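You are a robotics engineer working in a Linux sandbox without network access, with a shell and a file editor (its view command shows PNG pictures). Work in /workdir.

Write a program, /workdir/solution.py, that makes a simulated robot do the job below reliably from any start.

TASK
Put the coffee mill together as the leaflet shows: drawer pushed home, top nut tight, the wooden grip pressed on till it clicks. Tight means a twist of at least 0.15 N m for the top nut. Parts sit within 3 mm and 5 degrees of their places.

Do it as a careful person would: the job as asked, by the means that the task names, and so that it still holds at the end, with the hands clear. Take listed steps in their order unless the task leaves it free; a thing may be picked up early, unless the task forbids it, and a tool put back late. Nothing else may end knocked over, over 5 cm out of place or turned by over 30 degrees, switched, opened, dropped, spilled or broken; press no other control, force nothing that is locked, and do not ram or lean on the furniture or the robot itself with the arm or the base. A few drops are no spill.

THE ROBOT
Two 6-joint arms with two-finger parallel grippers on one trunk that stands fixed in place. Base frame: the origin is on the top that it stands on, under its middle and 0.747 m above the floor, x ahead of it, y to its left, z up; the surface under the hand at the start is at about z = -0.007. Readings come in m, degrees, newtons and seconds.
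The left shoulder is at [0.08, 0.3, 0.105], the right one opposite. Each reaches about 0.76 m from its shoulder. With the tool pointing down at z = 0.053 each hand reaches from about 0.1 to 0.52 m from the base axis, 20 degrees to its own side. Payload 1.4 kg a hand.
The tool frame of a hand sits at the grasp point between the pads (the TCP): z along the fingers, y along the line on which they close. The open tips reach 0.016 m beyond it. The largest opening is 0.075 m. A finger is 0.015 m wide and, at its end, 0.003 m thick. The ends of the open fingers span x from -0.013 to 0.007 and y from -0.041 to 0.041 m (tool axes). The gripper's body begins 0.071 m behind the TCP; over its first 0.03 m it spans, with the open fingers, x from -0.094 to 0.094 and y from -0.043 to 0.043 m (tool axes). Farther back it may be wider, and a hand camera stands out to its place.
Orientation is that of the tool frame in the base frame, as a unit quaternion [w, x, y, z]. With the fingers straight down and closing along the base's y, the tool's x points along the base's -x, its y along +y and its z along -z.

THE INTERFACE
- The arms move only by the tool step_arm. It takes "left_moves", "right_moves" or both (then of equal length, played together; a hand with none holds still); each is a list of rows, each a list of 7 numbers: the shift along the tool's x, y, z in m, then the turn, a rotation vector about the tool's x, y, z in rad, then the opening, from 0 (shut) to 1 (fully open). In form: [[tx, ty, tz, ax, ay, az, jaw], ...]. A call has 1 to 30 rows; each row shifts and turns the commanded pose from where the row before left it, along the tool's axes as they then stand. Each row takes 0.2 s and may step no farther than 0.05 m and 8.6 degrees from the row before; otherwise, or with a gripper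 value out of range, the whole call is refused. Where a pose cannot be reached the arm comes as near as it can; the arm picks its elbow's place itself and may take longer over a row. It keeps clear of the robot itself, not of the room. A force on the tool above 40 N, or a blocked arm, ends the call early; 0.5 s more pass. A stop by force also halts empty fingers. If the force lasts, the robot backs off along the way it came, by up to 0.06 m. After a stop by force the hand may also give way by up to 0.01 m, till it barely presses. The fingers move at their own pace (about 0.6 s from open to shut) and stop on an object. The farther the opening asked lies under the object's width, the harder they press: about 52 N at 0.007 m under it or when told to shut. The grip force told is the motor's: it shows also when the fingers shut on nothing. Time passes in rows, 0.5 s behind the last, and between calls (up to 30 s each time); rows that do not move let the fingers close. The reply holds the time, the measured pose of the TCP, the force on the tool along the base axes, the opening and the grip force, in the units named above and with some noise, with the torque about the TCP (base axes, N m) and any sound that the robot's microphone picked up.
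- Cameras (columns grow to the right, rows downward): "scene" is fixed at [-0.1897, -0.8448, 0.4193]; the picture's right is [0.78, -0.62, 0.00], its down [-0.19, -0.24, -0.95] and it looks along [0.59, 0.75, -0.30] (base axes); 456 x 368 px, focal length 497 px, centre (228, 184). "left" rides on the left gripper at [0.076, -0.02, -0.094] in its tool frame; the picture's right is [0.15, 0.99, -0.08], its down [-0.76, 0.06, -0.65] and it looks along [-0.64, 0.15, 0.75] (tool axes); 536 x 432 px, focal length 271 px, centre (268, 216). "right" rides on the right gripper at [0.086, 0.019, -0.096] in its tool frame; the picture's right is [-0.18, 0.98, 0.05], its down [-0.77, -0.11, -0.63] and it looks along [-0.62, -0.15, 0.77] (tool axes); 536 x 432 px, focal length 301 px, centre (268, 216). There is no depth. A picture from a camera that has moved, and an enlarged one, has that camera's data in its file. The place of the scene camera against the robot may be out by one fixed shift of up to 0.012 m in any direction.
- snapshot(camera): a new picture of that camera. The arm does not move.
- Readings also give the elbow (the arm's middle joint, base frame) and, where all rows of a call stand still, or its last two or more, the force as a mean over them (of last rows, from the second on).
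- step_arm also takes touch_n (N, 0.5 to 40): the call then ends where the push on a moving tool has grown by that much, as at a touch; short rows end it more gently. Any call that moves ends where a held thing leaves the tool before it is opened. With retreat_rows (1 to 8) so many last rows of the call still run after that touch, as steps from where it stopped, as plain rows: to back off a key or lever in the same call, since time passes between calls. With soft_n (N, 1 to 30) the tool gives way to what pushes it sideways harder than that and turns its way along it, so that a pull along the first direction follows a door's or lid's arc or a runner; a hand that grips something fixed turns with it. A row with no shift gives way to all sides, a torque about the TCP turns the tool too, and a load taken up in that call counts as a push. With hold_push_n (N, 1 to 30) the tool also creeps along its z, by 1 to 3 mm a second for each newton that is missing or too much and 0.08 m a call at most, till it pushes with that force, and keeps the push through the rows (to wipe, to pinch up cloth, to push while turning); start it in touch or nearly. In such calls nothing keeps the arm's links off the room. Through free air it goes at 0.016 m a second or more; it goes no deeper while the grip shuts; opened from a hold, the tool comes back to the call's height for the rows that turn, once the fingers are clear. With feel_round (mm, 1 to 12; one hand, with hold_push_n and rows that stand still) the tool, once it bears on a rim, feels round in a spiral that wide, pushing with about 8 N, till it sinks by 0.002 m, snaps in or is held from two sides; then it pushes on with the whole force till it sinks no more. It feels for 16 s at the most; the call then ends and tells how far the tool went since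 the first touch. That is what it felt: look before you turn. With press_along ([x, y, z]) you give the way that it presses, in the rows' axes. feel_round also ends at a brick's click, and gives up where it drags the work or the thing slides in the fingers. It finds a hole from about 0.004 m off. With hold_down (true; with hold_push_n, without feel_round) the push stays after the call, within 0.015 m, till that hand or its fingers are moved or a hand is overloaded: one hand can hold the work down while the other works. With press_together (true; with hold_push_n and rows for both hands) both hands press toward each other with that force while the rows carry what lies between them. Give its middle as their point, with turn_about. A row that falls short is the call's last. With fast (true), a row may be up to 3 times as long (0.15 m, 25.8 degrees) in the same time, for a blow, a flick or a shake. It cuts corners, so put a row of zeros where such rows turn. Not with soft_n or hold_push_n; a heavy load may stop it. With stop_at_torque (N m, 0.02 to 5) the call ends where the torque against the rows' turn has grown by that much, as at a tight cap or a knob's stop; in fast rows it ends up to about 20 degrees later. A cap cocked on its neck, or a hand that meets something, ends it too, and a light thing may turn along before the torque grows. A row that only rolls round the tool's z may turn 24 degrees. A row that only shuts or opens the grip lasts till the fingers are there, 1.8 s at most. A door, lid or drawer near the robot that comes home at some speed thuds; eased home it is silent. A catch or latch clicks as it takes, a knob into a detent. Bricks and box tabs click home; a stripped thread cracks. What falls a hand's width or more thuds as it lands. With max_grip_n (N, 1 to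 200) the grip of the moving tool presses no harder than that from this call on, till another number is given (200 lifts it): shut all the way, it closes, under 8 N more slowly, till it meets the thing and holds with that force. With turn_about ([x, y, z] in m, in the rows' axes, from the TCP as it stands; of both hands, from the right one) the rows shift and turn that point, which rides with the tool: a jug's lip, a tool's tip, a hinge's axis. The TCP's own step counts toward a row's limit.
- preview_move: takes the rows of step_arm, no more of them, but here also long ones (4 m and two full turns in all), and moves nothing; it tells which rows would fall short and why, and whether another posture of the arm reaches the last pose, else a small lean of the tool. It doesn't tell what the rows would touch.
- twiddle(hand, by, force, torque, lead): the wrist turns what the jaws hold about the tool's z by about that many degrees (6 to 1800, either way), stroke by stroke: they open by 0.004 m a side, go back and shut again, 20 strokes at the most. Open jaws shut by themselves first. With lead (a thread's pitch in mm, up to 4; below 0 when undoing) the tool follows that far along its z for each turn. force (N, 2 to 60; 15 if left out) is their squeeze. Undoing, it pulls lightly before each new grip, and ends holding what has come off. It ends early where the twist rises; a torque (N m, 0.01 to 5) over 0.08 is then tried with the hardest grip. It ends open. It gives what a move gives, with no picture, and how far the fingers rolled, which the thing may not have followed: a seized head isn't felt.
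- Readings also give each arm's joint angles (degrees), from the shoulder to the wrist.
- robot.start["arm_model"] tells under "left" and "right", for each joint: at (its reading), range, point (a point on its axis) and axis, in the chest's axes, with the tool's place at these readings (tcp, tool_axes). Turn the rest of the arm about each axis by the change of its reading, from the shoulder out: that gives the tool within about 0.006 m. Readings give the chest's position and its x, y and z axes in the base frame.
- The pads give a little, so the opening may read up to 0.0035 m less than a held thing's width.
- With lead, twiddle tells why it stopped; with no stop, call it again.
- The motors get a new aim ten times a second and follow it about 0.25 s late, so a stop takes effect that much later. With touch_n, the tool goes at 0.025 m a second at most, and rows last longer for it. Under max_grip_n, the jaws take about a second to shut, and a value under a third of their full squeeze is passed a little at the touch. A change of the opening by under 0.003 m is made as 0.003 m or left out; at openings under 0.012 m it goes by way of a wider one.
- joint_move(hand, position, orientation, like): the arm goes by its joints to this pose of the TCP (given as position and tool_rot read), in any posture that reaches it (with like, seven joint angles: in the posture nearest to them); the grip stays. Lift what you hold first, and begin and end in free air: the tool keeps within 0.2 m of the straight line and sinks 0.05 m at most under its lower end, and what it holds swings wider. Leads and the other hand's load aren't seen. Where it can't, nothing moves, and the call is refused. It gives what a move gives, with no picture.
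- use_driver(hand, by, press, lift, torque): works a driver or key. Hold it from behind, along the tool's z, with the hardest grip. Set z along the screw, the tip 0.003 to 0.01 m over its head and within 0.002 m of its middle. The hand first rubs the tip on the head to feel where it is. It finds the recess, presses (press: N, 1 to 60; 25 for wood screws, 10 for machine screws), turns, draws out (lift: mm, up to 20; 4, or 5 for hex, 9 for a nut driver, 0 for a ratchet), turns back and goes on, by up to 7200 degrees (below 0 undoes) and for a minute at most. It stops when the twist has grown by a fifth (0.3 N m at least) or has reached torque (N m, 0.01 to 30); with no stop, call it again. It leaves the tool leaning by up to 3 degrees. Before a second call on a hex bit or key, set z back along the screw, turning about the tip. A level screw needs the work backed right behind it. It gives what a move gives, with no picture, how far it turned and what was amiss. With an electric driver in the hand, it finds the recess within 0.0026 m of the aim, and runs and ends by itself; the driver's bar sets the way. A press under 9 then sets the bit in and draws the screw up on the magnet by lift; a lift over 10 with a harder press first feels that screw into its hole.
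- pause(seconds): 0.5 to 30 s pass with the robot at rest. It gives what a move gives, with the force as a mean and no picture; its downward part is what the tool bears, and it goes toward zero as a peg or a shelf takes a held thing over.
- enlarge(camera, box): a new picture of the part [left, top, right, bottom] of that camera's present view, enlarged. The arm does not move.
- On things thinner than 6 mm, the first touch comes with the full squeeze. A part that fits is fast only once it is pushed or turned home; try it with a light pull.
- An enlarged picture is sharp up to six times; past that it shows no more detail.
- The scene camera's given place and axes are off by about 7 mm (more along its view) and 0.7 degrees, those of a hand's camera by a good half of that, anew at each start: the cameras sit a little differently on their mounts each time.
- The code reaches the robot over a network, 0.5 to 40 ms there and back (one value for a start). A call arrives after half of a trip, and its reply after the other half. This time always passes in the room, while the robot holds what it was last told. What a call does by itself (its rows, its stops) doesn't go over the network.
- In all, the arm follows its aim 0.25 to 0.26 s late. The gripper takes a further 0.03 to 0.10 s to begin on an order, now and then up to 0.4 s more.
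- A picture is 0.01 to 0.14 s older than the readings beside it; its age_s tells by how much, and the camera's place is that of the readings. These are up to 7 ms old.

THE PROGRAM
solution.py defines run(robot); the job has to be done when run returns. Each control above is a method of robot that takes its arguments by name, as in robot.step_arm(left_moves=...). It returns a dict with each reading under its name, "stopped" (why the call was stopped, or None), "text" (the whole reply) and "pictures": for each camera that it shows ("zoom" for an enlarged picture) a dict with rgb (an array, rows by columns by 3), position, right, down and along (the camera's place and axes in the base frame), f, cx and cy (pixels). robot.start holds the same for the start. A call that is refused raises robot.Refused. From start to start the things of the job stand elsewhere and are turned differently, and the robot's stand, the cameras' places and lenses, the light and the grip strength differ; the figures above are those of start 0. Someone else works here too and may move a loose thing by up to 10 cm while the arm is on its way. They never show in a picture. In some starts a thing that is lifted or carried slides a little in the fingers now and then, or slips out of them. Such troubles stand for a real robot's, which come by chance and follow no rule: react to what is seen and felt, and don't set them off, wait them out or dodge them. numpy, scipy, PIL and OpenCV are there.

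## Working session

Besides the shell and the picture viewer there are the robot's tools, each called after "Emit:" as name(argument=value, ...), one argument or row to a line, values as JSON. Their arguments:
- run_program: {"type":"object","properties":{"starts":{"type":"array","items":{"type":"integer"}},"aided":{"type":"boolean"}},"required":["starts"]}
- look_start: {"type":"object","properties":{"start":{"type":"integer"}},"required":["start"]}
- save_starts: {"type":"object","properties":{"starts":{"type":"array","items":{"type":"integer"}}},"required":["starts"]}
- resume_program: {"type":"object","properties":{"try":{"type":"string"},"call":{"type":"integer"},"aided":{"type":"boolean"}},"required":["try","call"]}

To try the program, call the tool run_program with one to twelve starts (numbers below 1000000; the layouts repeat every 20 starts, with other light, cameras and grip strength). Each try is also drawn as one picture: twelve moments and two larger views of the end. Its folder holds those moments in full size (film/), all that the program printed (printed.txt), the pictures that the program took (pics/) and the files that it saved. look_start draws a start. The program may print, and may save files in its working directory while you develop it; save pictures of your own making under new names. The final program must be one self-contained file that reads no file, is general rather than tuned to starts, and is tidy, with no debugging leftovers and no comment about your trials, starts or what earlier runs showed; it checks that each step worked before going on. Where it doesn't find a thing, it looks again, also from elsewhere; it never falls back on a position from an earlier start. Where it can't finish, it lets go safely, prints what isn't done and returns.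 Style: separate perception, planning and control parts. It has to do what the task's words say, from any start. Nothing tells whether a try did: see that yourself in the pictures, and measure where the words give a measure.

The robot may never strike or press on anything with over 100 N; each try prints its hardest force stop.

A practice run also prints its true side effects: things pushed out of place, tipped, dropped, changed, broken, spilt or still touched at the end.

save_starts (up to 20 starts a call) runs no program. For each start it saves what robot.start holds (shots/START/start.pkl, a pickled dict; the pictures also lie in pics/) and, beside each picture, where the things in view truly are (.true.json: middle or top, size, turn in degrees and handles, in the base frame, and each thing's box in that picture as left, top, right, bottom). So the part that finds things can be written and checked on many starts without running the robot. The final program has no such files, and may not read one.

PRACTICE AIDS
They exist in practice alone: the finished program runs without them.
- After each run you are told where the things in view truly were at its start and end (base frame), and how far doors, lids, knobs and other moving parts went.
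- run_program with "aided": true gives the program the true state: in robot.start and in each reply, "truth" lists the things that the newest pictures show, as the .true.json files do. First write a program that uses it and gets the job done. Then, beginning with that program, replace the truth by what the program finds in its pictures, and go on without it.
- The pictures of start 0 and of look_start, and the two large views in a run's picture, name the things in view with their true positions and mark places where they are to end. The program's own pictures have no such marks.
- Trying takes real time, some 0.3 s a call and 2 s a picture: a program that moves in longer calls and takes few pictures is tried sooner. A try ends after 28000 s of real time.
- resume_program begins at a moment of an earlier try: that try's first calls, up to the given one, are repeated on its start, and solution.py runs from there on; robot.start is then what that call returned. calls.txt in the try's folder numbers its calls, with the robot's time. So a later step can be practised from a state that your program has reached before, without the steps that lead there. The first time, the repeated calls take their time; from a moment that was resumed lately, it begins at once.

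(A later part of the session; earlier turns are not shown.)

```bash
cd /workdir && cat src/60_control.py src/70_job.py
```

```text
# ---------------------------------------------------------------------------
# Control: moving soft, sticky joints
#
# A joint only moves once its aim is a dead band ahead of it, so every aim is
# led by that much in the sense in which the joint has to go. Slow aims make a
# joint stick and jump; small corrections are therefore given as short pulses.
# ---------------------------------------------------------------------------

DEAD_BAND = np.array([0.45, 0.4, 0.45, 0.6, 0.85, 0.6]) * DEG
DEAD_BAND_PER_LOAD = np.array([0, 0.09, 0.1, 0.5, 0.5, 0]) * DEG  # per N m of gravity torque
DROOP = np.array([0, -0.02, 0.05, 0.1, 0.55, 0]) * DEG  # per N m of gravity torque
STIFFNESS = np.array([80.0, 80.0, 80.0, 15.0, 15.0, 15.0])  # N m per radian
ROW_SHIFT, ROW_TURN, ROWS_PER_CALL = 0.048, 8.3 * DEG, 30
PULSE_SCATTER = np.array([0.14, 0.18, 0.22, 0.12, 0.1, 0.1]) * DEG
SHOULDER = np.eye(6)[1]
STAND = shift([0, 0, 2 * MM]) @ turn(1, -1.1 * DEG)  # the base frame against the table, till that is measured


def read_pose(side, reply):
    pose = shift(reply[f"{side}_position"])
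    pose[:3, :3] = Rotation.from_quat(np.roll(reply[f"{side}_tool_rot"], -1)).as_matrix()
    return pose


def read_joints(side, reply):
    """The joint readings, refined by the tool's pose, which is told more finely."""
    sense = -SIDES[side]
    told = (np.delete(reply[f"{side}_joint angles"], 2) - [0, 0, 0, 0, 90, 0]) * [sense, 1, 1, 1, sense, sense] * DEG
    tool = tool_pose(told)
    weights = np.repeat([9, 0.8], 3)
    miss = pose_error(tool, inverse(ARM_BASES[side]) @ read_pose(side, reply), tool[:3, 3]) * weights
    slopes = jacobian(told, tool[:3, 3]) * weights[:, None]
    return told + np.linalg.solve(slopes.T @ slopes + np.eye(6), slopes.T @ miss)


def told_camera_pose(picture):
    pose = shift(picture["position"])
    axes = np.column_stack([picture[key] for key in ("right", "down", "along")])
    pose[:3, :3] = Rotation.from_matrix(axes).as_matrix()
    return pose


def paced(start, end, speed):
    """Joint angles, one set per row, that ease from start to end at a share of the top speed."""
    poses = tool_pose(np.linspace(start, end, 9))
    steps = np.array([to_twist(step) for step in inverse(poses[:-1]) @ poses[1:]])
    rows = 8 * max(norm(steps[:, :3], axis=1).max() / ROW_SHIFT, norm(steps[:, 3:], axis=1).max() / ROW_TURN)
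    share = np.linspace(0, 1, int(1.5 * rows / speed) + 3)[1:, None]
    return start + (end - start) * share ** 2 * (3 - 2 * share)


class Arm:
    """What the program knows of one arm: where it is and what it was last told."""

    def __init__(self, side, start):
        self.side = side
        mount = inverse(read_pose(side, start)) @ told_camera_pose(start["pictures"][side])
        self.calibration = Calibration(side, STAND @ ARM_BASES[side], mount)
        self.read = self.aim = read_joints(side, start)
        self.doubt = np.zeros((6, 6))  # covariance of the rigid error in the pose that the aim stands for
        self.play = np.zeros(6)  # on which side of its backlash each joint rests
        self.sense = np.zeros(6)  # on which side of its dead band each aim lies
        self.friction = np.ones(6)  # this arm's dead bands against the usual ones
        self.boost = np.full((2, 6), 0.6 * DEG)  # what a pulse needs beyond the dead band, down and up
        self.force = np.zeros(3)  # what the tool has to carry or push with
        self.gap = self.opening = start[f"{side}_grip_width"]
        self.load, self.hold = None, None  # the held body and its pose in the tool frame

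    @property
    def q(self):
        return self.calibration.joints(self.read, self.play)

    @property
    def tool(self):
        return self.pose_at(self.q)

    @property
    def shoulder(self):
        return self.calibration.base[:3, 3]

    @property
    def jaw(self):
        return float(np.clip(self.opening / FULL_GAP, 0, 1))

    def pose_at(self, q):
        return self.calibration.base @ tool_pose(q)

    def joints_at(self, pose):
        return joints_for(inverse(self.calibration.base) @ pose)

    def slopes(self, point):
        """How each joint moves a point that rides on the tool, and turns the tool."""
        base = self.calibration.base
        return np.kron(np.eye(2), base[:3, :3]) @ jacobian(self.q, apply(inverse(base), point))

    def load_torques(self, q):
        return self.force @ jacobian(q, apply(tool_pose(q), PAD))[:3]

    def dead_band(self, q):
        return self.friction * (DEAD_BAND + DEAD_BAND_PER_LOAD * np.abs(gravity_torques(q) - self.load_torques(q)))

    def aim_for(self, q, sense):
        read = q - self.calibration.errors[:6]
        read += q - self.calibration.joints(read, np.where(sense, sense, self.play))
        return read + sense * self.dead_band(q) - DROOP * gravity_torques(q) + self.load_torques(q) / STIFFNESS

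    def aims_along(self, path):
        """The aims that lead the joints along a path."""
        aims, self.sense = [], np.zeros(6)
        for before, q in itertools.pairwise([self.q, *path]):
            self.sense = np.clip(self.sense + (q - before) / (0.15 * DEG), -1, 1)
            aims.append(self.aim_for(q, self.sense))
        return aims

    def rows(self, aims):
        rows = []
        for before, after in itertools.pairwise(tool_pose(np.array([self.aim, *aims]))):
            twist = to_twist(inverse(before) @ after)
            pieces = 1 + int(max(norm(twist[:3]) / ROW_SHIFT, norm(twist[3:]) / ROW_TURN))
            for a, b in itertools.pairwise([before, *between(before, after, pieces)]):
                rows.append([*to_twist(inverse(a) @ b).tolist(), self.jaw])
        self.aim = aims[-1]
        return rows

    def update(self, reply):
        read = read_joints(self.side, reply)
        change = (read - self.read) * (np.abs(read - self.read) > 0.08 * DEG)
        self.play = np.where(np.abs(change) > 2 * DEG, self.sense, np.clip(self.play + change / BACKLASH, -1, 1))
        self.read, self.gap = read, reply[f"{self.side}_grip_width"]
        if self.load is not None:
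            self.load.pose = self.tool @ self.hold

    def lose_aim(self):
        """After a stop, the aim is only known to be within the dead bands."""
        self.aim = self.aim_for(self.q, np.zeros(6))
        slopes = jacobian(self.aim, np.zeros(3)) * self.dead_band(self.q)
        self.doubt = slopes @ slopes.T

    def learn(self):
        """After a move through free air, corrects the aim and the dead bands by where the joints came to rest."""
        band, lag = self.dead_band(self.q), self.aim - self.aim_for(self.q, self.sense)
        dbg("learn", self.side[0], lag / DEG, self.sense, self.friction * 10, "w %.1f" % np.linalg.lstsq((jacobian(self.q, apply(tool_pose(self.q), PAD))[2] / STIFFNESS * (abs(self.sense) == 1))[:, None], lag, rcond=None)[0][0], level=4)  #DBG
        slopes = np.linalg.pinv(jacobian(self.aim, np.zeros(3)))
        noise = np.diag((band * (1.3 - np.abs(self.sense))) ** 2 + np.maximum(np.abs(lag) - 2 * band, 0))
        gain = self.doubt @ slopes.T @ np.linalg.inv(slopes @ self.doubt @ slopes.T + noise)
        self.aim = self.aim - slopes @ gain @ lag
        self.doubt = self.doubt - gain @ slopes @ self.doubt
        surprise = np.clip(self.sense * lag / band, -0.5, 0.5) * (np.abs(self.sense) == 1)
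        self.friction = np.clip(self.friction * (1 + 0.1 * surprise), 0.6, 1.7)


class Rig:
    """The robot's two arms and hand cameras."""

    def __init__(self, robot):
        self.robot = robot
        self.arms = {side: Arm(side, robot.start) for side in SIDES}
        self.reply = robot.start

    def other(self, arm):
        return next(a for a in self.arms.values() if a is not arm)

    def send(self, aims, **options):
        """Plays one list of joint aims per arm; all motions come down to this."""
        rows = {arm: arm.rows(some) for arm, some in aims.items()}
        count = max(map(len, rows.values()))
        for arm, some in rows.items():
            some += [[0.0] * 6 + [arm.jaw]] * (count - len(some))
        for first in range(0, count, ROWS_PER_CALL):
            moves = {f"{arm.side}_moves": some[first:first + ROWS_PER_CALL] for arm, some in rows.items()}
            self.reply = self.robot.step_arm(**moves, **options)
            stopped = self.reply["stopped"] or "short by" in self.reply["text"] and "it fell short"
            if stopped:
                break
        for arm in self.arms.values():
            arm.update(self.reply)
        if stopped:
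            for arm in aims:
                arm.lose_aim()
            raise Trouble(f"an arm was stopped: {stopped}")

    def drive(self, paths, **options):
        if not all(np.all((path > JOINT_MIN - 3 * DEG) & (path < JOINT_MAX + 3 * DEG)) for path in paths.values()):
            raise Trouble("a pose is out of reach")
        self.send({arm: arm.aims_along(path) for arm, path in paths.items()}, **options)
        dbg_state(self, paths)  #DBG

    def travel(self, routes, speed=0.9):
        """Takes one arm or both through free air, by way of some joint waypoints."""
        self.drive({arm: np.vstack([paced(a, b, speed) for a, b in itertools.pairwise([arm.q, *route])])
                    for arm, route in routes.items()})
        for arm, route in routes.items():
            arm.learn()
            if norm(arm.tool[:3, 3] - arm.pose_at(route[-1])[:3, 3]) > 0.03:
                raise Trouble(f"the {arm.side} arm didn't get where it was sent")

    def slide(self, arm, pose, step=6 * MM):
        """Moves the tool straight to a pose, by so much a row."""
        twist = to_twist(inverse(arm.tool) @ pose)
        count = 1 + int(max(norm(twist[:3]), 0.08 * norm(twist[3:])) / step)
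        self.drive({arm: arm.joints_at(between(arm.tool, pose, count))})

    def pulse(self, arm, nudge):
        """Kicks some joints on by a little, and learns how hard a kick each one needs."""
        before, arm.sense = arm.q, np.sign(nudge)
        side = (nudge > 0).astype(int), np.arange(6)
        peak = arm.aim_for(before + nudge, arm.sense) + arm.sense * arm.boost[side] + 0.3 * nudge
        self.send({arm: [peak, arm.aim_for(before + nudge, np.zeros(6))]})
        short = (before + nudge - arm.q) * arm.sense
        dbg("pulse", nudge / DEG * 10, (arm.q - before) / DEG * 10, arm.boost[side] / DEG * 10, level=4)  #DBG
        gain = np.where(short > 0.7 * np.abs(nudge), 0.22 * DEG, np.clip(0.5 * short, -0.25 * DEG, 0.15 * DEG))
        arm.boost[side] = np.clip(arm.boost[side] + gain, -0.2 * DEG, 1.5 * DEG)

    def trim(self, arm, pose, point, tolerance, tries=12, on_arc=False):
        """Nudges as few joints as will do, till a point on the tool and its turn are within tolerance.

        With `on_arc`, the arc on which the shoulder swings that point counts as the vertical.
        """
        rider = apply(inverse(pose), point)
        for count in range(tries):
            here = apply(arm.tool, rider)
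            slopes, measure = arm.slopes(here), np.eye(6)
            if on_arc:
                measure[:2, 2] = -slopes[:2, 1] / slopes[2, 1]
            miss = measure @ pose_error(arm.tool, pose, here) / tolerance
            slopes = measure @ slopes / tolerance[:, None]
            dbg("trim", count, miss * tolerance / [MM, MM, MM, DEG, DEG, DEG], level=2)  #DBG
            if np.abs(miss).max() < 1:
                return True
            choices = []
            for chosen in list(itertools.product((0, 1), repeat=6))[1:]:
                nudge = np.linalg.lstsq(slopes * chosen, miss, rcond=1e-6)[0] * chosen
                choices.append((norm(miss - slopes @ nudge) ** 2 + norm(slopes * chosen * PULSE_SCATTER) ** 2, nudge))
            nudge = min(choices, key=lambda choice: choice[0])[1]
            if np.abs(nudge).max() > 1.5 * DEG:
                self.drive({arm: np.linspace(arm.q, arm.q + nudge, 3)[1:]})
            else:
                self.pulse(arm, nudge)
        return False

    def relax(self, arm):
        """Takes the aim back to where the arm is, so that it pushes on nothing."""
        arm.force = np.zeros(3)
        self.drive({arm: np.array([arm.q] * 2)})

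    def set_gap(self, arm, opening, squeeze=200):
        arm.opening = opening
        self.drive({arm: np.array([arm.q] * (3 if opening else 6))}, max_grip_n=squeeze)

    def look(self, arm, points=None):
        """A picture from a hand's camera; with points, an enlarged one of just those."""
        state = arm.calibration, arm.read, arm.play, arm.gap
        if points is None:
            return View(self.robot.snapshot(camera=arm.side)["pictures"][arm.side], *state)
        whole = View(self.robot.start["pictures"][arm.side], *state)
        pixels = np.clip(whole.project(points)[0], 0, whole.size)
        half = whole.size * np.clip((np.ptp(pixels, axis=0) / whole.size).max() * 1.1 + 0.04, 1 / 6, 1) / 2
        middle = np.clip((pixels.min(0) + pixels.max(0)) / 2, half, whole.size - half)
        box = np.r_[middle - half, middle + half].round().astype(int).tolist()
        return View(self.robot.enlarge(camera=arm.side, box=box)["pictures"]["zoom"], *state)
SURVEY = np.array([
    [0, 0, 80, 75, 0, 0], [40, -25, 100, 80, 15, 80], [35, -25, 110, 80, -50, 100], [5, -10, 105, 75, -40, 105],
    [5, -30, 115, 75, -60, 100], [-50, -20, 65, 80, -30, 105], [-65, -20, 110, 75, -60, 75], [-25, -10, 95, 45, 0, 0],
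    [60, -15, 95, 75, 10, -65], [50, -20, 75, 80, -5, -105], [45, -35, 110, 75, -5, -110], [55, -30, 105, 80, 20, -90],
    [40, -10, 95, 75, 40, -95], [50, 15, 70, 75, 45, -105], [40, -5, 45, 75, 60, -105], [-5, 10, 75, 80, 50, -100],
    [-5, -15, 90, 80, 60, -100], [-20, -35, 110, 75, 50, -100], [-25, -25, 100, 80, 15, -105],
    [15, -35, 120, 80, 30, -105], [50, -35, 125, 65, 60, -90], [45, 0, 100, 40, 50, -100]]) * DEG


def mirrored(arm, q):
    """The left arm's joint angles, or their mirror image for the right arm."""
    sign = SIDES[arm.side]
    return q * [sign, 1, 1, 1, sign, sign]


class Job:
    def __init__(self, robot):
        self.rig, self.scene = Rig(robot), Scene()
        self.arms, self.parts = list(self.rig.arms.values()), self.scene.parts
        self.planner = Planner(self.scene, self.arms)

    def survey(self):
        rig, views = self.rig, []
        views += [rig.look(arm) for arm in self.arms]
        rig.travel({arm: [arm.joints_at(lifted(arm.tool, 0.035) @ turn(1, -4 * DEG))] for arm in self.arms})
        for count, q in enumerate(SURVEY):
            for arm in self.arms:
                arm.opening = FULL_GAP * (count < 2)
            rig.travel({arm: [mirrored(arm, q)] for arm in self.arms})
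            views += [rig.look(arm) for arm in self.arms]
        return views, calibrate(views)

    def go(self, arm, q):
        self.rig.travel({arm: self.planner.route(arm, q)})

    def watch(self, transfer, body):
        """Takes the idle arm out of the way, to where its camera sees the part's place from another side."""
        arm, helper = transfer.arm, self.rig.other(transfer.arm)
        tools = np.concatenate([[body.pose], transfer.stations]) @ transfer.grasp
        q = arm.joints_at(tools)
        swept = arm_balls(arm, np.vstack([np.linspace(q[0], q[1], 6), q[2:]]))[0].reshape(-1, 3)
        points = body.at(transfer.stations[max(len(transfer.stations) - 2, 0)]).skin()[:12]
        own = unit((tools[-1] @ arm.calibration.mount)[:3, 3] - tools[-1, :3, 3])
        helper.opening = 0
        self.go(helper, self.planner.viewpoint(helper, points, 0.27, 25 * DEG, lambda d: -4 * (d @ own) ** 2,
                                               self.scene.stack[:1] * (body not in self.scene.stack), swept))

    def take(self, name, transfer):
        rig, arm, body = self.rig, transfer.arm, self.parts[name]
        dbg("take", name, arm.side, transfer.cost, arm.joints_at(np.concatenate([[body.pose], transfer.stations[[0, -1]]]) @ transfer.grasp).ravel() / DEG)  #DBG
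        self.watch(transfer, body)
        height = hover_height(body, body.pose @ transfer.grasp)
        arm.opening = opening_for(transfer.width)
        self.go(arm, arm.joints_at(lifted(body.pose @ transfer.grasp, height)))
        if refit_loose(self.scene, body, [rig.look(arm, body.corners())]) < 0.3:
            raise Trouble(f"the {name} isn't where it was")
        tool = body.pose @ transfer.grasp
        pad = apply(tool, PAD)
        rig.trim(arm, lifted(tool, height - 5 * MM), pad + (height - 5 * MM) * UP, spread(2, 4, 2, 2))
        rig.slide(arm, lifted(tool, 3 * MM))
        rig.trim(arm, tool, pad, spread(1.2, 1.2, 1, 1))
        rig.set_gap(arm, 0)
        dbg("gap", arm.gap / MM, transfer.width / MM)  #DBG
        if not -4.5 * MM < arm.gap - transfer.width < 2.5 * MM:
            raise Trouble(f"the fingers missed the {name}")
        arm.load, arm.hold = body, inverse(arm.tool) @ body.pose
        arm.hold[1, 3] -= apply(inverse(arm.tool), pad)[1]
        rig.slide(arm, lifted(arm.tool, height))
        if refit_held(self.scene, arm, [rig.look(arm, body.corners())]).support() < 0.25:
            raise Trouble(f"the {name} isn't in the hand")

    def sight(self, arm, points, targets):
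        views = [self.rig.look(a, points) for a in self.arms]
        return refit_held(self.scene, arm, views, [self.parts[name] for name in targets])

    def bring(self, arm, pose, point, tolerance):
        """Trims the held part to a pose; the tolerance holds at a point (mm) of the part."""
        self.rig.trim(arm, pose @ inverse(arm.hold), arm.load.at(pose).point(point), tolerance)

    def release(self, arm):
        rig, body = self.rig, arm.load
        rig.relax(arm)
        arm.load = None
        rig.set_gap(arm, opening_for(arm.gap - 4 * MM))
        rig.slide(arm, lifted(arm.tool, hover_height(body, arm.tool)), step=10 * MM)

    def carry(self, name, transfer):
        rig, arm, body = self.rig, transfer.arm, self.parts[name]
        self.take(name, transfer)
        self.go(arm, arm.joints_at(transfer.stations[0] @ transfer.grasp))
        self.bring(arm, lifted(transfer.stations[-1], 8 * MM), (0, 0, 0), spread(3, 3, 1.5, 2))
        rig.slide(arm, lifted(transfer.stations[-1], -3 * MM) @ inverse(arm.hold), step=3 * MM)
        self.release(arm)
        body.pose = settled(body.at(aligned(body.pose, transfer.stations[-1][:3, 2])))
        refit_loose(self.scene, body, [rig.look(arm, body.corners())])

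    def insert_drawer(self):
        rig, mill, drawer = self.rig, self.parts["mill"], self.parts["drawer"]
        transfer = self.planner.fitting("drawer")
        arm = transfer.arm
        out = drawer_out(mill, transfer.stations[-1])
        self.take("drawer", transfer)
        self.go(arm, arm.joints_at(transfer.stations[0] @ transfer.grasp))
        rig.slide(arm, drawer_pose(mill, 112, 3) @ inverse(arm.hold))
        for gap, tolerance in ((108, spread(2, 2, 1.5, 1.5)), (101, spread(0.8, 0.6, 0.8, 0.8))):
            self.sight(arm, np.vstack([drawer.corners(), mill.point([(-55, -53, 80), (55, -53, 80)])]), ["mill"])
            self.bring(arm, drawer_pose(mill, gap, 1.6), (0, DRAWER_LENGTH, 16), tolerance)
        for depth in (88, 60, out):
            rig.slide(arm, drawer_pose(mill, depth, 1.2) @ inverse(arm.hold), step=4 * MM)
            dbg("out", drawer_out(mill, drawer.pose), depth)  #DBG
        self.release(arm)

    def push_drawer(self, arm):
        rig, mill, drawer = self.rig, self.parts["mill"], self.parts["drawer"]
        pusher = shift(np.array([0, -17.4, 10]) * MM) @ turn(2, -np.pi / 2) @ turn(1, 45 * DEG) @ turn(0, np.pi) @ shift([3 * MM, 0, -TIP])
        views = [rig.look(a, np.vstack([drawer.corners(), mill.corners()])) for a in self.arms]
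        Fit([drawer, mill], views, [Freedom([drawer], spread(2, 2, 3, 1)), *camera_freedoms(views)]).run()
        dbg(dbg_true("drawer"), drawer_out(mill, drawer.pose))  #DBG
        arm.opening = 6 * MM
        self.go(arm, arm.joints_at(drawer_pose(mill, 55, 8) @ pusher))
        tool = drawer_pose(mill, 40) @ pusher
        rig.trim(arm, tool, tool[:3, 3], spread(1, 2, 2, 2))
        for out in (10, -4, -10):
            rig.slide(arm, drawer_pose(mill, out) @ pusher, step=3 * MM)
        rig.slide(arm, drawer_pose(mill, 25, 20) @ pusher)
        drawer.pose = drawer_pose(mill, 0)
        views = [rig.look(a, mill.corners()) for a in self.arms]
        Fit([drawer, mill], views, [Freedom([drawer], spread(2, 1, 1, 1)), *camera_freedoms(views)]).run()
        dbg(dbg_true("drawer"), drawer_out(mill, drawer.pose))  #DBG
        self.scene.stack.append(drawer)

    def entry(self, name, transfer_yaw, above):
        """The part's pose when it is so far (mm) above the narrow place that it has to pass."""
        mouth, target, point = GATES[name]
        mill = self.parts["mill"]
        pose = mill.pose @ turn(2, transfer_yaw)
        pose[:3, 3] = self.parts[target].point(point)
        return pose @ shift([0, 0, (above - mouth) * MM * mill.scale])

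    def offer(self, name):
        rig, body, mill = self.rig, self.parts[name], self.parts["mill"]
        transfer = self.planner.fitting(name)
        arm = transfer.arm
        self.take(name, transfer)
        self.go(arm, arm.joints_at(transfer.stations[0] @ transfer.grasp))
        return transfer

    def lower(self, name, transfer):
        rig, body, mill, arm = self.rig, self.parts[name], self.parts["mill"], transfer.arm
        yaw = heading((inverse(mill.pose) @ transfer.stations[-1])[:3, 0])
        mouth, target, point = GATES[name]
        for station in transfer.stations[1:-1]:
            rig.slide(arm, station @ inverse(arm.hold))
        for above in {"shaft": (42, 2.5)}.get(name, (6, 2.5)):
            focus = np.vstack([body.corners(), self.parts[target].point(np.add(point, [(25, 25, -30), (-25, -25, -30), (25, -25, 0), (-25, 25, 0)]))])
            self.sight(arm, focus, [target])
            pose = self.entry(name, yaw, above)
            if norm(pose[:3, 3] - body.pose[:3, 3]) > 12 * MM:
                rig.slide(arm, lifted(pose, 4 * MM) @ inverse(arm.hold))
            fine = above < 3
            if fine:
                arc = arm.slopes(body.point((0, 0, mouth)))[:3, 1]
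                pose = shift(np.r_[arc[:2] / arc[2] * above * MM, 0]) @ pose
            rig.trim(arm, pose @ inverse(arm.hold), body.at(pose).point((0, 0, mouth)),
                     spread(0.45, 1.5, 0.8, 1) if fine else spread(1.5, 2, 1, 1), on_arc=fine)
        swing = -8 * MM / arm.slopes(body.point((0, 0, mouth)))[2, 1]
        rig.drive({arm: np.linspace(arm.q, arm.q + SHOULDER * swing, 5)[1:]})
        dbg("gate", (body.pose - self.entry(name, yaw, 0))[:3, 3] / MM, dbg_true(name))  #DBG
        home = stacked(mill, [SEATED[name]], np.array([yaw]))[0, 0]
        if name == "grip":
            home[:2, 3] = self.entry(name, yaw, 0)[:2, 3]
        while True:
            before = body.pose[2, 3]
            height = max(before - home[2, 3] - 20 * MM, -5 * MM)
            rig.slide(arm, lifted(home, height) @ inverse(arm.hold), step=3 * MM)
            dbg("down", (body.pose - home)[:3, 3] / MM)  #DBG
            if height < 0 or before - body.pose[2, 3] < 5 * MM:
                break

    def check(self, name):
        body = self.parts[name]
        views = [self.rig.look(a, body.corners()) for a in self.arms]
        Fit([body, *self.scene.stack], views, [Freedom([body], spread(1, 2, 2, yaw_spread(body, 4))), Freedom([*self.scene.stack, body], spread(2, 0, 0, 1)), *camera_freedoms(views, spread(1.5, 1.5, 0.2, 0.2))]).run()
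        dbg("check", name, to_twist(inverse(self.parts["mill"].pose) @ body.pose)[:3] / MM / body.scale, lean(body.pose) / DEG, dbg_true(name))  #DBG
        self.scene.stack.append(body)
```

```bash
cd /workdir && cat src/32_fit.py src/34_search.py
```

```text
# ---------------------------------------------------------------------------
# Perception: fitting shape models to the edges in pictures
# ---------------------------------------------------------------------------

def spread(across, up, tip, yaw):
    """Standard deviations of a pose, from mm and degrees."""
    return np.array([across * MM, across * MM, up * MM, tip * DEG, tip * DEG, yaw * DEG])


def sample(image, pixels):
    """The image's values at (rows, columns, 2) pixel positions; zero outside it."""
    return cv2.remap(image, pixels.astype(np.float32), None, cv2.INTER_LINEAR)


def gradients(view):
    """The picture's gradient tensor (xx, xy, yy) over brightness and colour, in units of its grain."""
    if "gradients" not in view.cache:
        red, green, blue = np.log(view.rgb.astype(np.float32) + 25).transpose(2, 0, 1)
        tensor = 0
        for channel, blur, floor in (((red + green + blue) / 3, 0.8, 0.0045), (red - blue, 1.1, 0.003),
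                                     (green - (red + blue) / 2, 1.1, 0.002)):
            smooth = cv2.GaussianBlur(channel, (0, 0), blur)
            dx, dy = (cv2.Scharr(smooth, cv2.CV_32F, k, 1 - k, scale=1 / 32) for k in (1, 0))
            grain = max(1.3 * float(np.percentile(np.hypot(dx, dy)[::3, ::3], 30)), floor)
            tensor = tensor + np.dstack([dx * dx, dx * dy, dy * dy]) / grain ** 2
        view.cache["gradients"] = tensor
    return view.cache["gradients"]


def edge_strength(view, pixels, normals):
    """How clearly the picture changes across, and not along, an edge."""
    xx, xy, yy = sample(gradients(view), pixels).transpose(2, 0, 1)
    nx, ny = normals.T[:, :, None].astype(np.float32)
    across = np.maximum(xx * nx * nx + 2 * xy * nx * ny + yy * ny * ny, 0)
    return np.maximum(np.sqrt(across) - 1.5 * np.sqrt(np.maximum(xx + yy - across, 0)) - 1, 0)


@dataclass
class Outline:
    """The visible edge samples of one body in one picture."""
    rows: np.ndarray
    points: np.ndarray
    pixels: np.ndarray
    normals: np.ndarray
    slopes: np.ndarray  # pixels along the normal per metre that the point moves
    weights: np.ndarray


def outline(body, view, blockers=(), limit=400):
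    edges = body.shape.edges
    sight = apply(inverse(body.pose), view.pose[:3, 3]) / body.scale - edges[:, :3]
    first, second = (np.einsum("ij,ij->i", edges[:, k:k + 3], sight) > 0 for k in (6, 9))
    rows = np.flatnonzero((first != second) | (first & second & (edges[:, 12] > 0)))
    edges, rim = edges[rows], (first != second)[rows]
    outward = unit(edges[:, 6:9] + edges[:, 9:12])
    sideways = unit(np.cross(edges[:, 3:6], sight[rows]))
    outward[rim] = (sideways * np.sign((sideways * outward).sum(1, keepdims=True)))[rim]
    points = apply(body.pose, (edges[:, :3] + edges[:, 13:] * outward) * body.scale)
    pixels, depth = view.project(points)
    keep = np.flatnonzero(view.contains(pixels, 3) & (depth > 0.02))
    keep = keep[::1 + len(keep) // (2 * limit)]
    for blocker in (body, *(b for b in blockers if b is not body)):
        probes = points[keep] + 0.3 * MM * outward[keep] @ body.pose[:3, :3].T
        keep = keep[~blocker.hides(probes, view.pose[:3, 3])]
    points, pixels = points[keep], pixels[keep]
    ahead, _ = view.project(points + 1e-4 * edges[keep, 3:6] @ body.pose[:3, :3].T)
    normals = unit(ahead - pixels)[:, ::-1] * [1, -1]
    local = np.c_[normals * view.f, -((pixels - view.centre) * normals).sum(1)] / depth[keep, None]
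    weights = np.where(rim, 1.0, np.where(edges[:, 13] > 0, 0.15, 0.7))[keep]
    return Outline(rows[keep], points, pixels, normals, local @ view.pose[:3, :3].T, weights)


@dataclass(eq=False)
class Freedom:
    """Bodies or views that may move together, about a pivot, within a spread (base axes)."""
    members: list
    spread: np.ndarray
    pivot: np.ndarray = None

    def __post_init__(self):
        self.pivot = np.array(self.members[0].pose[:3, 3] if self.pivot is None else self.pivot)

    def move(self, twist):
        motion = about(self.pivot, from_twist(twist))
        self.pivot = self.pivot + twist[:3]
        for member in self.members:
            member.pose = motion @ member.pose


def camera_freedoms(views):
    return [Freedom([view], spread(1.2, 1.2, 0.2, 0.2)) for view in views]


class Fit:
    """Moves bodies and cameras within their freedoms till the models' edges lie on the pictures'."""

    def __init__(self, bodies, views, freedoms, blockers=(), scale_spread=0.0):
        self.bodies, self.views, self.freedoms = bodies, views, freedoms
        self.blockers = [blocker for blocker in blockers if blocker not in bodies]
        self.spread = np.concatenate([f.spread for f in freedoms] + [[scale_spread]])
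        self.state = np.zeros(len(self.spread))  # in units of the spread
        self.random = np.random.default_rng(0)

    def poses(self):
        return [(member, member.pose) for freedom in self.freedoms for member in freedom.members]

    def run(self, search=True):
        if search:
            self.measure(None)
            self.move(self.search())
        for tolerances in ((4, 3, 2, 2), (1.5, 1, 1, 1)):
            self.measure(3 * tolerances[0])
            self.move(self.settle(tolerances))
        return self

    def measure(self, reach):
        """Reads the edge strength along each sample's normal, and how each freedom moves the sample."""
        self.outlines, slopes = [], []
        for view in self.views:
            for body in self.bodies:
                line = outline(body, view, self.bodies + self.blockers + view.gripper())
                columns = [np.c_[line.slopes, np.cross(line.points - f.pivot, line.slopes)]
                           * ((body in f.members) - (view in f.members)) for f in self.freedoms]
                growth = (line.slopes * (line.points - body.pose[:3, 3])).sum(1, keepdims=True)
                if len(line.points):
                    self.outlines.append((body, view, line))
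                    slopes.append(np.hstack(columns + [growth]) * self.spread)
        if not slopes:
            raise Trouble("the thing looked for isn't in view")
        self.slopes = np.vstack(slopes)
        self.weights = np.concatenate([line.weights for _, _, line in self.outlines])
        per_metre = np.concatenate([norm(line.slopes, axis=1) for _, _, line in self.outlines])
        self.blur = np.hypot(0.6, 0.17 * MM * per_metre)  # pixels by which a right match may be off
        wanted = 2.7 * np.percentile(norm(self.slopes, axis=1), 90) if reach is None else reach * self.blur.max()
        self.reach = int(np.clip(wanted, 4, 110))
        steps = np.arange(-self.reach, self.reach + 1)[:, None]
        self.strength = np.vstack([edge_strength(view, line.pixels[:, None] + steps * line.normals[:, None],
                                                 line.normals) for _, view, line in self.outlines])

    def search(self):
        """A particle search over all freedoms, from coarse to fine."""
        pick = np.sort(self.random.permutation(len(self.slopes))[:450])
        slopes, strength = self.slopes[pick].astype(np.float32), self.strength[pick]
        merit = strength / (strength + 3) * self.weights[pick, None].astype(np.float32)
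        blur = self.blur[pick]
        values, axes = np.linalg.eigh((slopes / blur[:, None]).T @ (slopes / blur[:, None]) / len(pick))
        particles = self.random.normal(size=(900, len(self.state))) * self.random.uniform(0.2, 1.3, (900, 1))
        start = (np.arange(len(pick)) * merit.shape[1]).astype(np.int32)
        for width in np.geomspace(max(0.45 * np.sqrt(values.sum()), 1.5), 1.2, 9):
            field_ = np.zeros_like(merit)
            sizes = np.round(width * blur).astype(int)
            for size in np.unique(sizes):
                wide = ndimage.maximum_filter1d(merit[sizes == size], size + 1, axis=1)
                field_[sizes == size] = ndimage.uniform_filter1d(wide, 2 * size + 1, axis=1)
            field_[:, [0, -1]] = field_.mean(1, keepdims=True)
            at = np.clip(particles.astype(np.float32) @ slopes.T + (self.reach + 0.5), 0, 2 * self.reach)
            score = 160 * field_.ravel()[at.astype(np.int32) + start].mean(1) - 0.5 * (particles ** 2).sum(1)
            best = particles[np.argsort(-score)[:40]]
            jitter = np.minimum(0.35, 0.45 * width / np.sqrt(np.maximum(values, 1e-9)))
            noise = self.random.normal(size=(560, len(jitter))) * self.random.uniform(0.2, 1, (560, 1)) * jitter
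            particles = np.vstack([best, best[(40 * self.random.random(560) ** 2).astype(int)] + noise @ axes.T])
            particles -= particles @ axes[:, values < 1e-3] @ axes[:, values < 1e-3].T
        return best[0]

    def settle(self, tolerances):
        """Robust least squares on the nearest clear edge of each sample."""
        left, here, right = self.strength[:, :-2], self.strength[:, 1:-1], self.strength[:, 2:]
        merit = np.where((here > left) & (here >= right), here / (here + 3), 0)
        offsets = np.arange(1 - self.reach, self.reach) + np.clip(
            0.5 * (right - left) / np.maximum(2 * here - left - right, 1e-6), -0.5, 0.5)
        rows, step = np.arange(len(merit)), np.zeros(len(self.state))
        for tolerance in tolerances:
            miss = (offsets - (self.slopes @ step)[:, None]) / (tolerance * self.blur[:, None])
            likely = merit / (1 + 0.5 * miss ** 2) ** 2
            best = likely.argmax(1)
            weight = 0.5 * self.weights * likely[rows, best] / (tolerance * self.blur) ** 2
            step = np.linalg.solve(self.slopes.T * weight @ self.slopes + np.eye(len(step)),
                                   self.slopes.T @ (weight * offsets[rows, best]) - self.state)
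        self.misses = offsets[rows, best] - self.slopes @ step
        self.hits = np.minimum(2 * merit[rows, best], 1) * (np.abs(self.misses) < 1.6 * self.blur)
        return step

    def move(self, step):
        self.state += step
        change = step * self.spread
        for k, freedom in enumerate(self.freedoms):
            freedom.move(change[6 * k:6 * k + 6])
        for body in self.bodies:
            body.scale *= 1 + change[-1]

    def tally(self, body=None, where=None):
        """How many of a body's edge samples are confirmed, and how many are in view; `where` picks by x, y, z (mm)."""
        chosen = np.concatenate([np.full(len(line.rows), body in (None, owner))
                                 & (where is None or where(*(owner.shape.edges[line.rows, :3] / MM).T))
                                 for owner, _, line in self.outlines])
        return (self.hits * self.weights)[chosen].sum(), self.weights[chosen].sum()

    def support(self, body=None, where=None):
        """The share of a body's visible edges that the pictures confirm."""
        confirmed, visible = self.tally(body, where)
        return confirmed / (visible + 4)


def restore(poses):
    for thing, pose in poses:
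        thing.pose = pose


def best_fit(bodies, views, freedoms, blockers, least, yaws=(), where=None):
    """Fits ever more loosely till the first body is well confirmed; None, with nothing moved, if it never is.

    It is the first freedom that is loosened. With `yaws`, it is also tried turned by each of them,
    and the edges picked by `where` decide.
    """
    best, best_score, best_poses = None, -np.inf, []
    for slack in (1, 2.5, 6):
        for yaw in yaws if len(yaws) and slack < 6 else [0]:
            own = [replace(freedom, spread=freedom.spread * (1 if k else slack)) for k, freedom in enumerate(freedoms)]
            fit = Fit(bodies, views, own, blockers)
            own[0].move(np.r_[0, 0, 0, yaw * bodies[0].pose[:3, 2]])
            score = fit.run().support(bodies[0]) + (fit.support(bodies[0], where) if where else 0) - 0.01 * slack
            if score > best_score:
                best, best_score, best_poses = fit, score, fit.poses()
            restore(fit.before)
        if best.support(bodies[0]) > least + 0.2:
            break
    dbg_fit(best)  #DBG
    if best.support(bodies[0]) < least:
        return None
    restore(best_poses)
    return best
# ---------------------------------------------------------------------------
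# Perception: searching the table
#
# All pictures are projected onto level planes. An edge that truly lies in such
# a plane falls on the same place from everywhere, so it stands out in their mean.
# ---------------------------------------------------------------------------

CELL, LAYER = 2.5 * MM, 4 * MM
WORK_AREA = np.array([[-0.1, -0.75], [0.75, 0.75]])


def ground_cells(area, cell):
    return np.stack(np.meshgrid(*(np.arange(low, high, cell) for low, high in area.T), 0, indexing="ij"), -1)[:, :, 0]


def edges_from_above(view, reach=1.5, size=401):
    """A picture's edges as a camera that looks straight down would see them.

    Per pixel: the edge's merit times the cosine and the sine of twice its angle, and a weight that is in both.
    """
    if "from above" not in view.cache:
        slopes = np.linspace(-reach, reach, size)
        rays = np.stack(np.meshgrid(slopes, slopes, -1, indexing="ij"), -1)[:, :, 0]
        pixels, _ = view.project(view.pose[:3, 3] + rays)
        xx, xy, yy = sample(gradients(view), pixels).transpose(2, 0, 1)
        u, v = (np.gradient(pixels, axis=0) + 1j * np.gradient(pixels, axis=1)).transpose(2, 0, 1)
        strength = np.maximum(np.sqrt(np.hypot(xx - yy, 2 * xy)) - 1.5, 0)
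        weight = (sample(view.open_area(), pixels) == 255) / (rays ** 2).sum(-1)
        edge = np.exp(1j * np.angle(xx * u * u + 2 * xy * u * v + yy * v * v)) * strength / (strength + 3) * weight
        view.cache["from above"] = np.dstack([edge.real, edge.imag, weight]).astype(np.float32)
    return view.cache["from above"], (size - 1) / (2 * reach)


class EdgeVolume:
    """The level edges over an area of the table, layer by layer."""

    def __init__(self, views, area):
        self.views, self.cells, self.layers = views, ground_cells(area, CELL), {}

    def layer(self, index):
        if index not in self.layers:
            total = 0
            for view in self.views:
                edges, focal = edges_from_above(view)
                height = max(view.pose[2, 3] - index * LAYER, 0.02)
                corner = (self.cells[0, 0] - view.pose[:3, 3])[1::-1] * focal / height + len(edges) // 2
                warp = np.c_[np.eye(2) * CELL * focal / height, corner]
                total += cv2.warpAffine(edges, warp, self.cells.shape[1::-1], flags=cv2.INTER_LINEAR | cv2.WARP_INVERSE_MAP)
            self.layers[index] = cv2.GaussianBlur(total[..., :2] / (total[..., 2:] + 0.3), (0, 0), 0.6)
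        return self.layers[index]

    def candidates(self, body, yaws, count=14):
        """The likeliest poses for a body that rests on the face on which it rests now."""
        middle = body.middle() * [1, 1, 0]
        points, tangents = level_edges(body)
        border = int(norm((points - middle)[:, :2], axis=1).max() / CELL) + 2
        heights, which = np.unique(np.round(points[:, 2] / LAYER).astype(int), return_inverse=True)
        volume = np.pad([self.layer(k).view(np.complex64)[..., 0] for k in heights], [(0, 0)] + [(border, border)] * 2)
        width = volume.shape[2]
        inner = np.arange(volume[0].size).reshape(-1, width)[border:-border, border:-border].ravel()
        best, best_yaw = np.zeros(len(inner)), np.zeros(len(inner))
        for yaw in yaws:
            steps = np.round(apply(turn(2, yaw), points - middle)[:, :2] / CELL).astype(int)
            offsets = which * volume[0].size + steps @ [width, 1]
            factors = np.exp(-2j * (heading(tangents) + yaw + np.pi / 2)).astype(np.complex64)
            live, score = inner, np.zeros(len(inner), np.float32)
            for summed, (offset, factor) in enumerate(zip(offsets, factors), 1):
                score += (volume.take(live + offset) * factor).real
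                if summed in (12, 40):
                    live, score = live[score > 0.07 * summed], score[score > 0.07 * summed]
            at = np.searchsorted(inner, live)
            best_yaw[at[score > best[at]]] = yaw
            best[at] = np.maximum(best[at], score)
        poses, cells, least = [], self.cells.reshape(-1, 3), 0.55 * best.max()
        while len(poses) < count and best.max() > least:
            k = best.argmax()
            poses.append(shift(cells[k]) @ turn(2, best_yaw[k]) @ shift(-middle) @ body.pose)
            best[norm(cells - cells[k], axis=1) < border * CELL] = 0
        return poses


def level_edges(body, count=160):
    """Points and tangents on a body's level edges, drawn by how well they show from above."""
    edges = moved_edges(body.pose, body.shape.edges * np.r_[[body.scale] * 3, [1] * 11])
    edges = edges[np.abs(edges[:, 5]) < 0.35]
    points = edges[:, :3] + (edges[:, 13:] + 0.3 * MM) * unit(edges[:, 6:9] + edges[:, 9:12])
    weights = np.zeros(len(edges))
    for sight in apply(turn(2, np.arange(8) * np.pi / 4 + 0.1), [0.3, 0, 0.7]):
        first, second = edges[:, 6:9] @ sight > 0, edges[:, 9:12] @ sight > 0
        shows = (first != second) + 0.4 * (first & second & (edges[:, 12] > 0) & (edges[:, 13] == 0))
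        weights += shows * ~body.hides(points, body.pose[:3, 3] + sight)
    pick = np.searchsorted(np.cumsum(weights) / weights.sum(), (np.arange(count) + 0.5) / count)
    pick = np.random.default_rng(0).permutation(pick)
    return points[pick], edges[pick, 3:6]


def nearest_views(views, point, count=10):
    showing = [view for view in views if sample(view.open_area(), view.project([[point]])[0])[0, 0] == 255]
    return sorted(showing, key=lambda view: norm(view.pose[:3, 3] - point))[:count]


def tint(body, views):
    """A body's brightness, redness and yellowness against the table around it, as log ratios."""
    middle = body.middle()
    inner = middle + 0.6 * (body.skin() - middle)
    around = middle * [1, 1, 0] + apply(turn(2, ALL_ROUND), [norm(body.corners()[0] - middle) + 15 * MM, 0, 0])
    colours = [[np.median(sample(view.rgb, view.project(points[None])[0])[0], axis=0) + 5.0
                for points in (inner, around)] for view in views]
    red, green, blue = np.median([np.log(own / table) for own, table in colours], axis=0)
    return np.array([green, red - green, green - blue])
```

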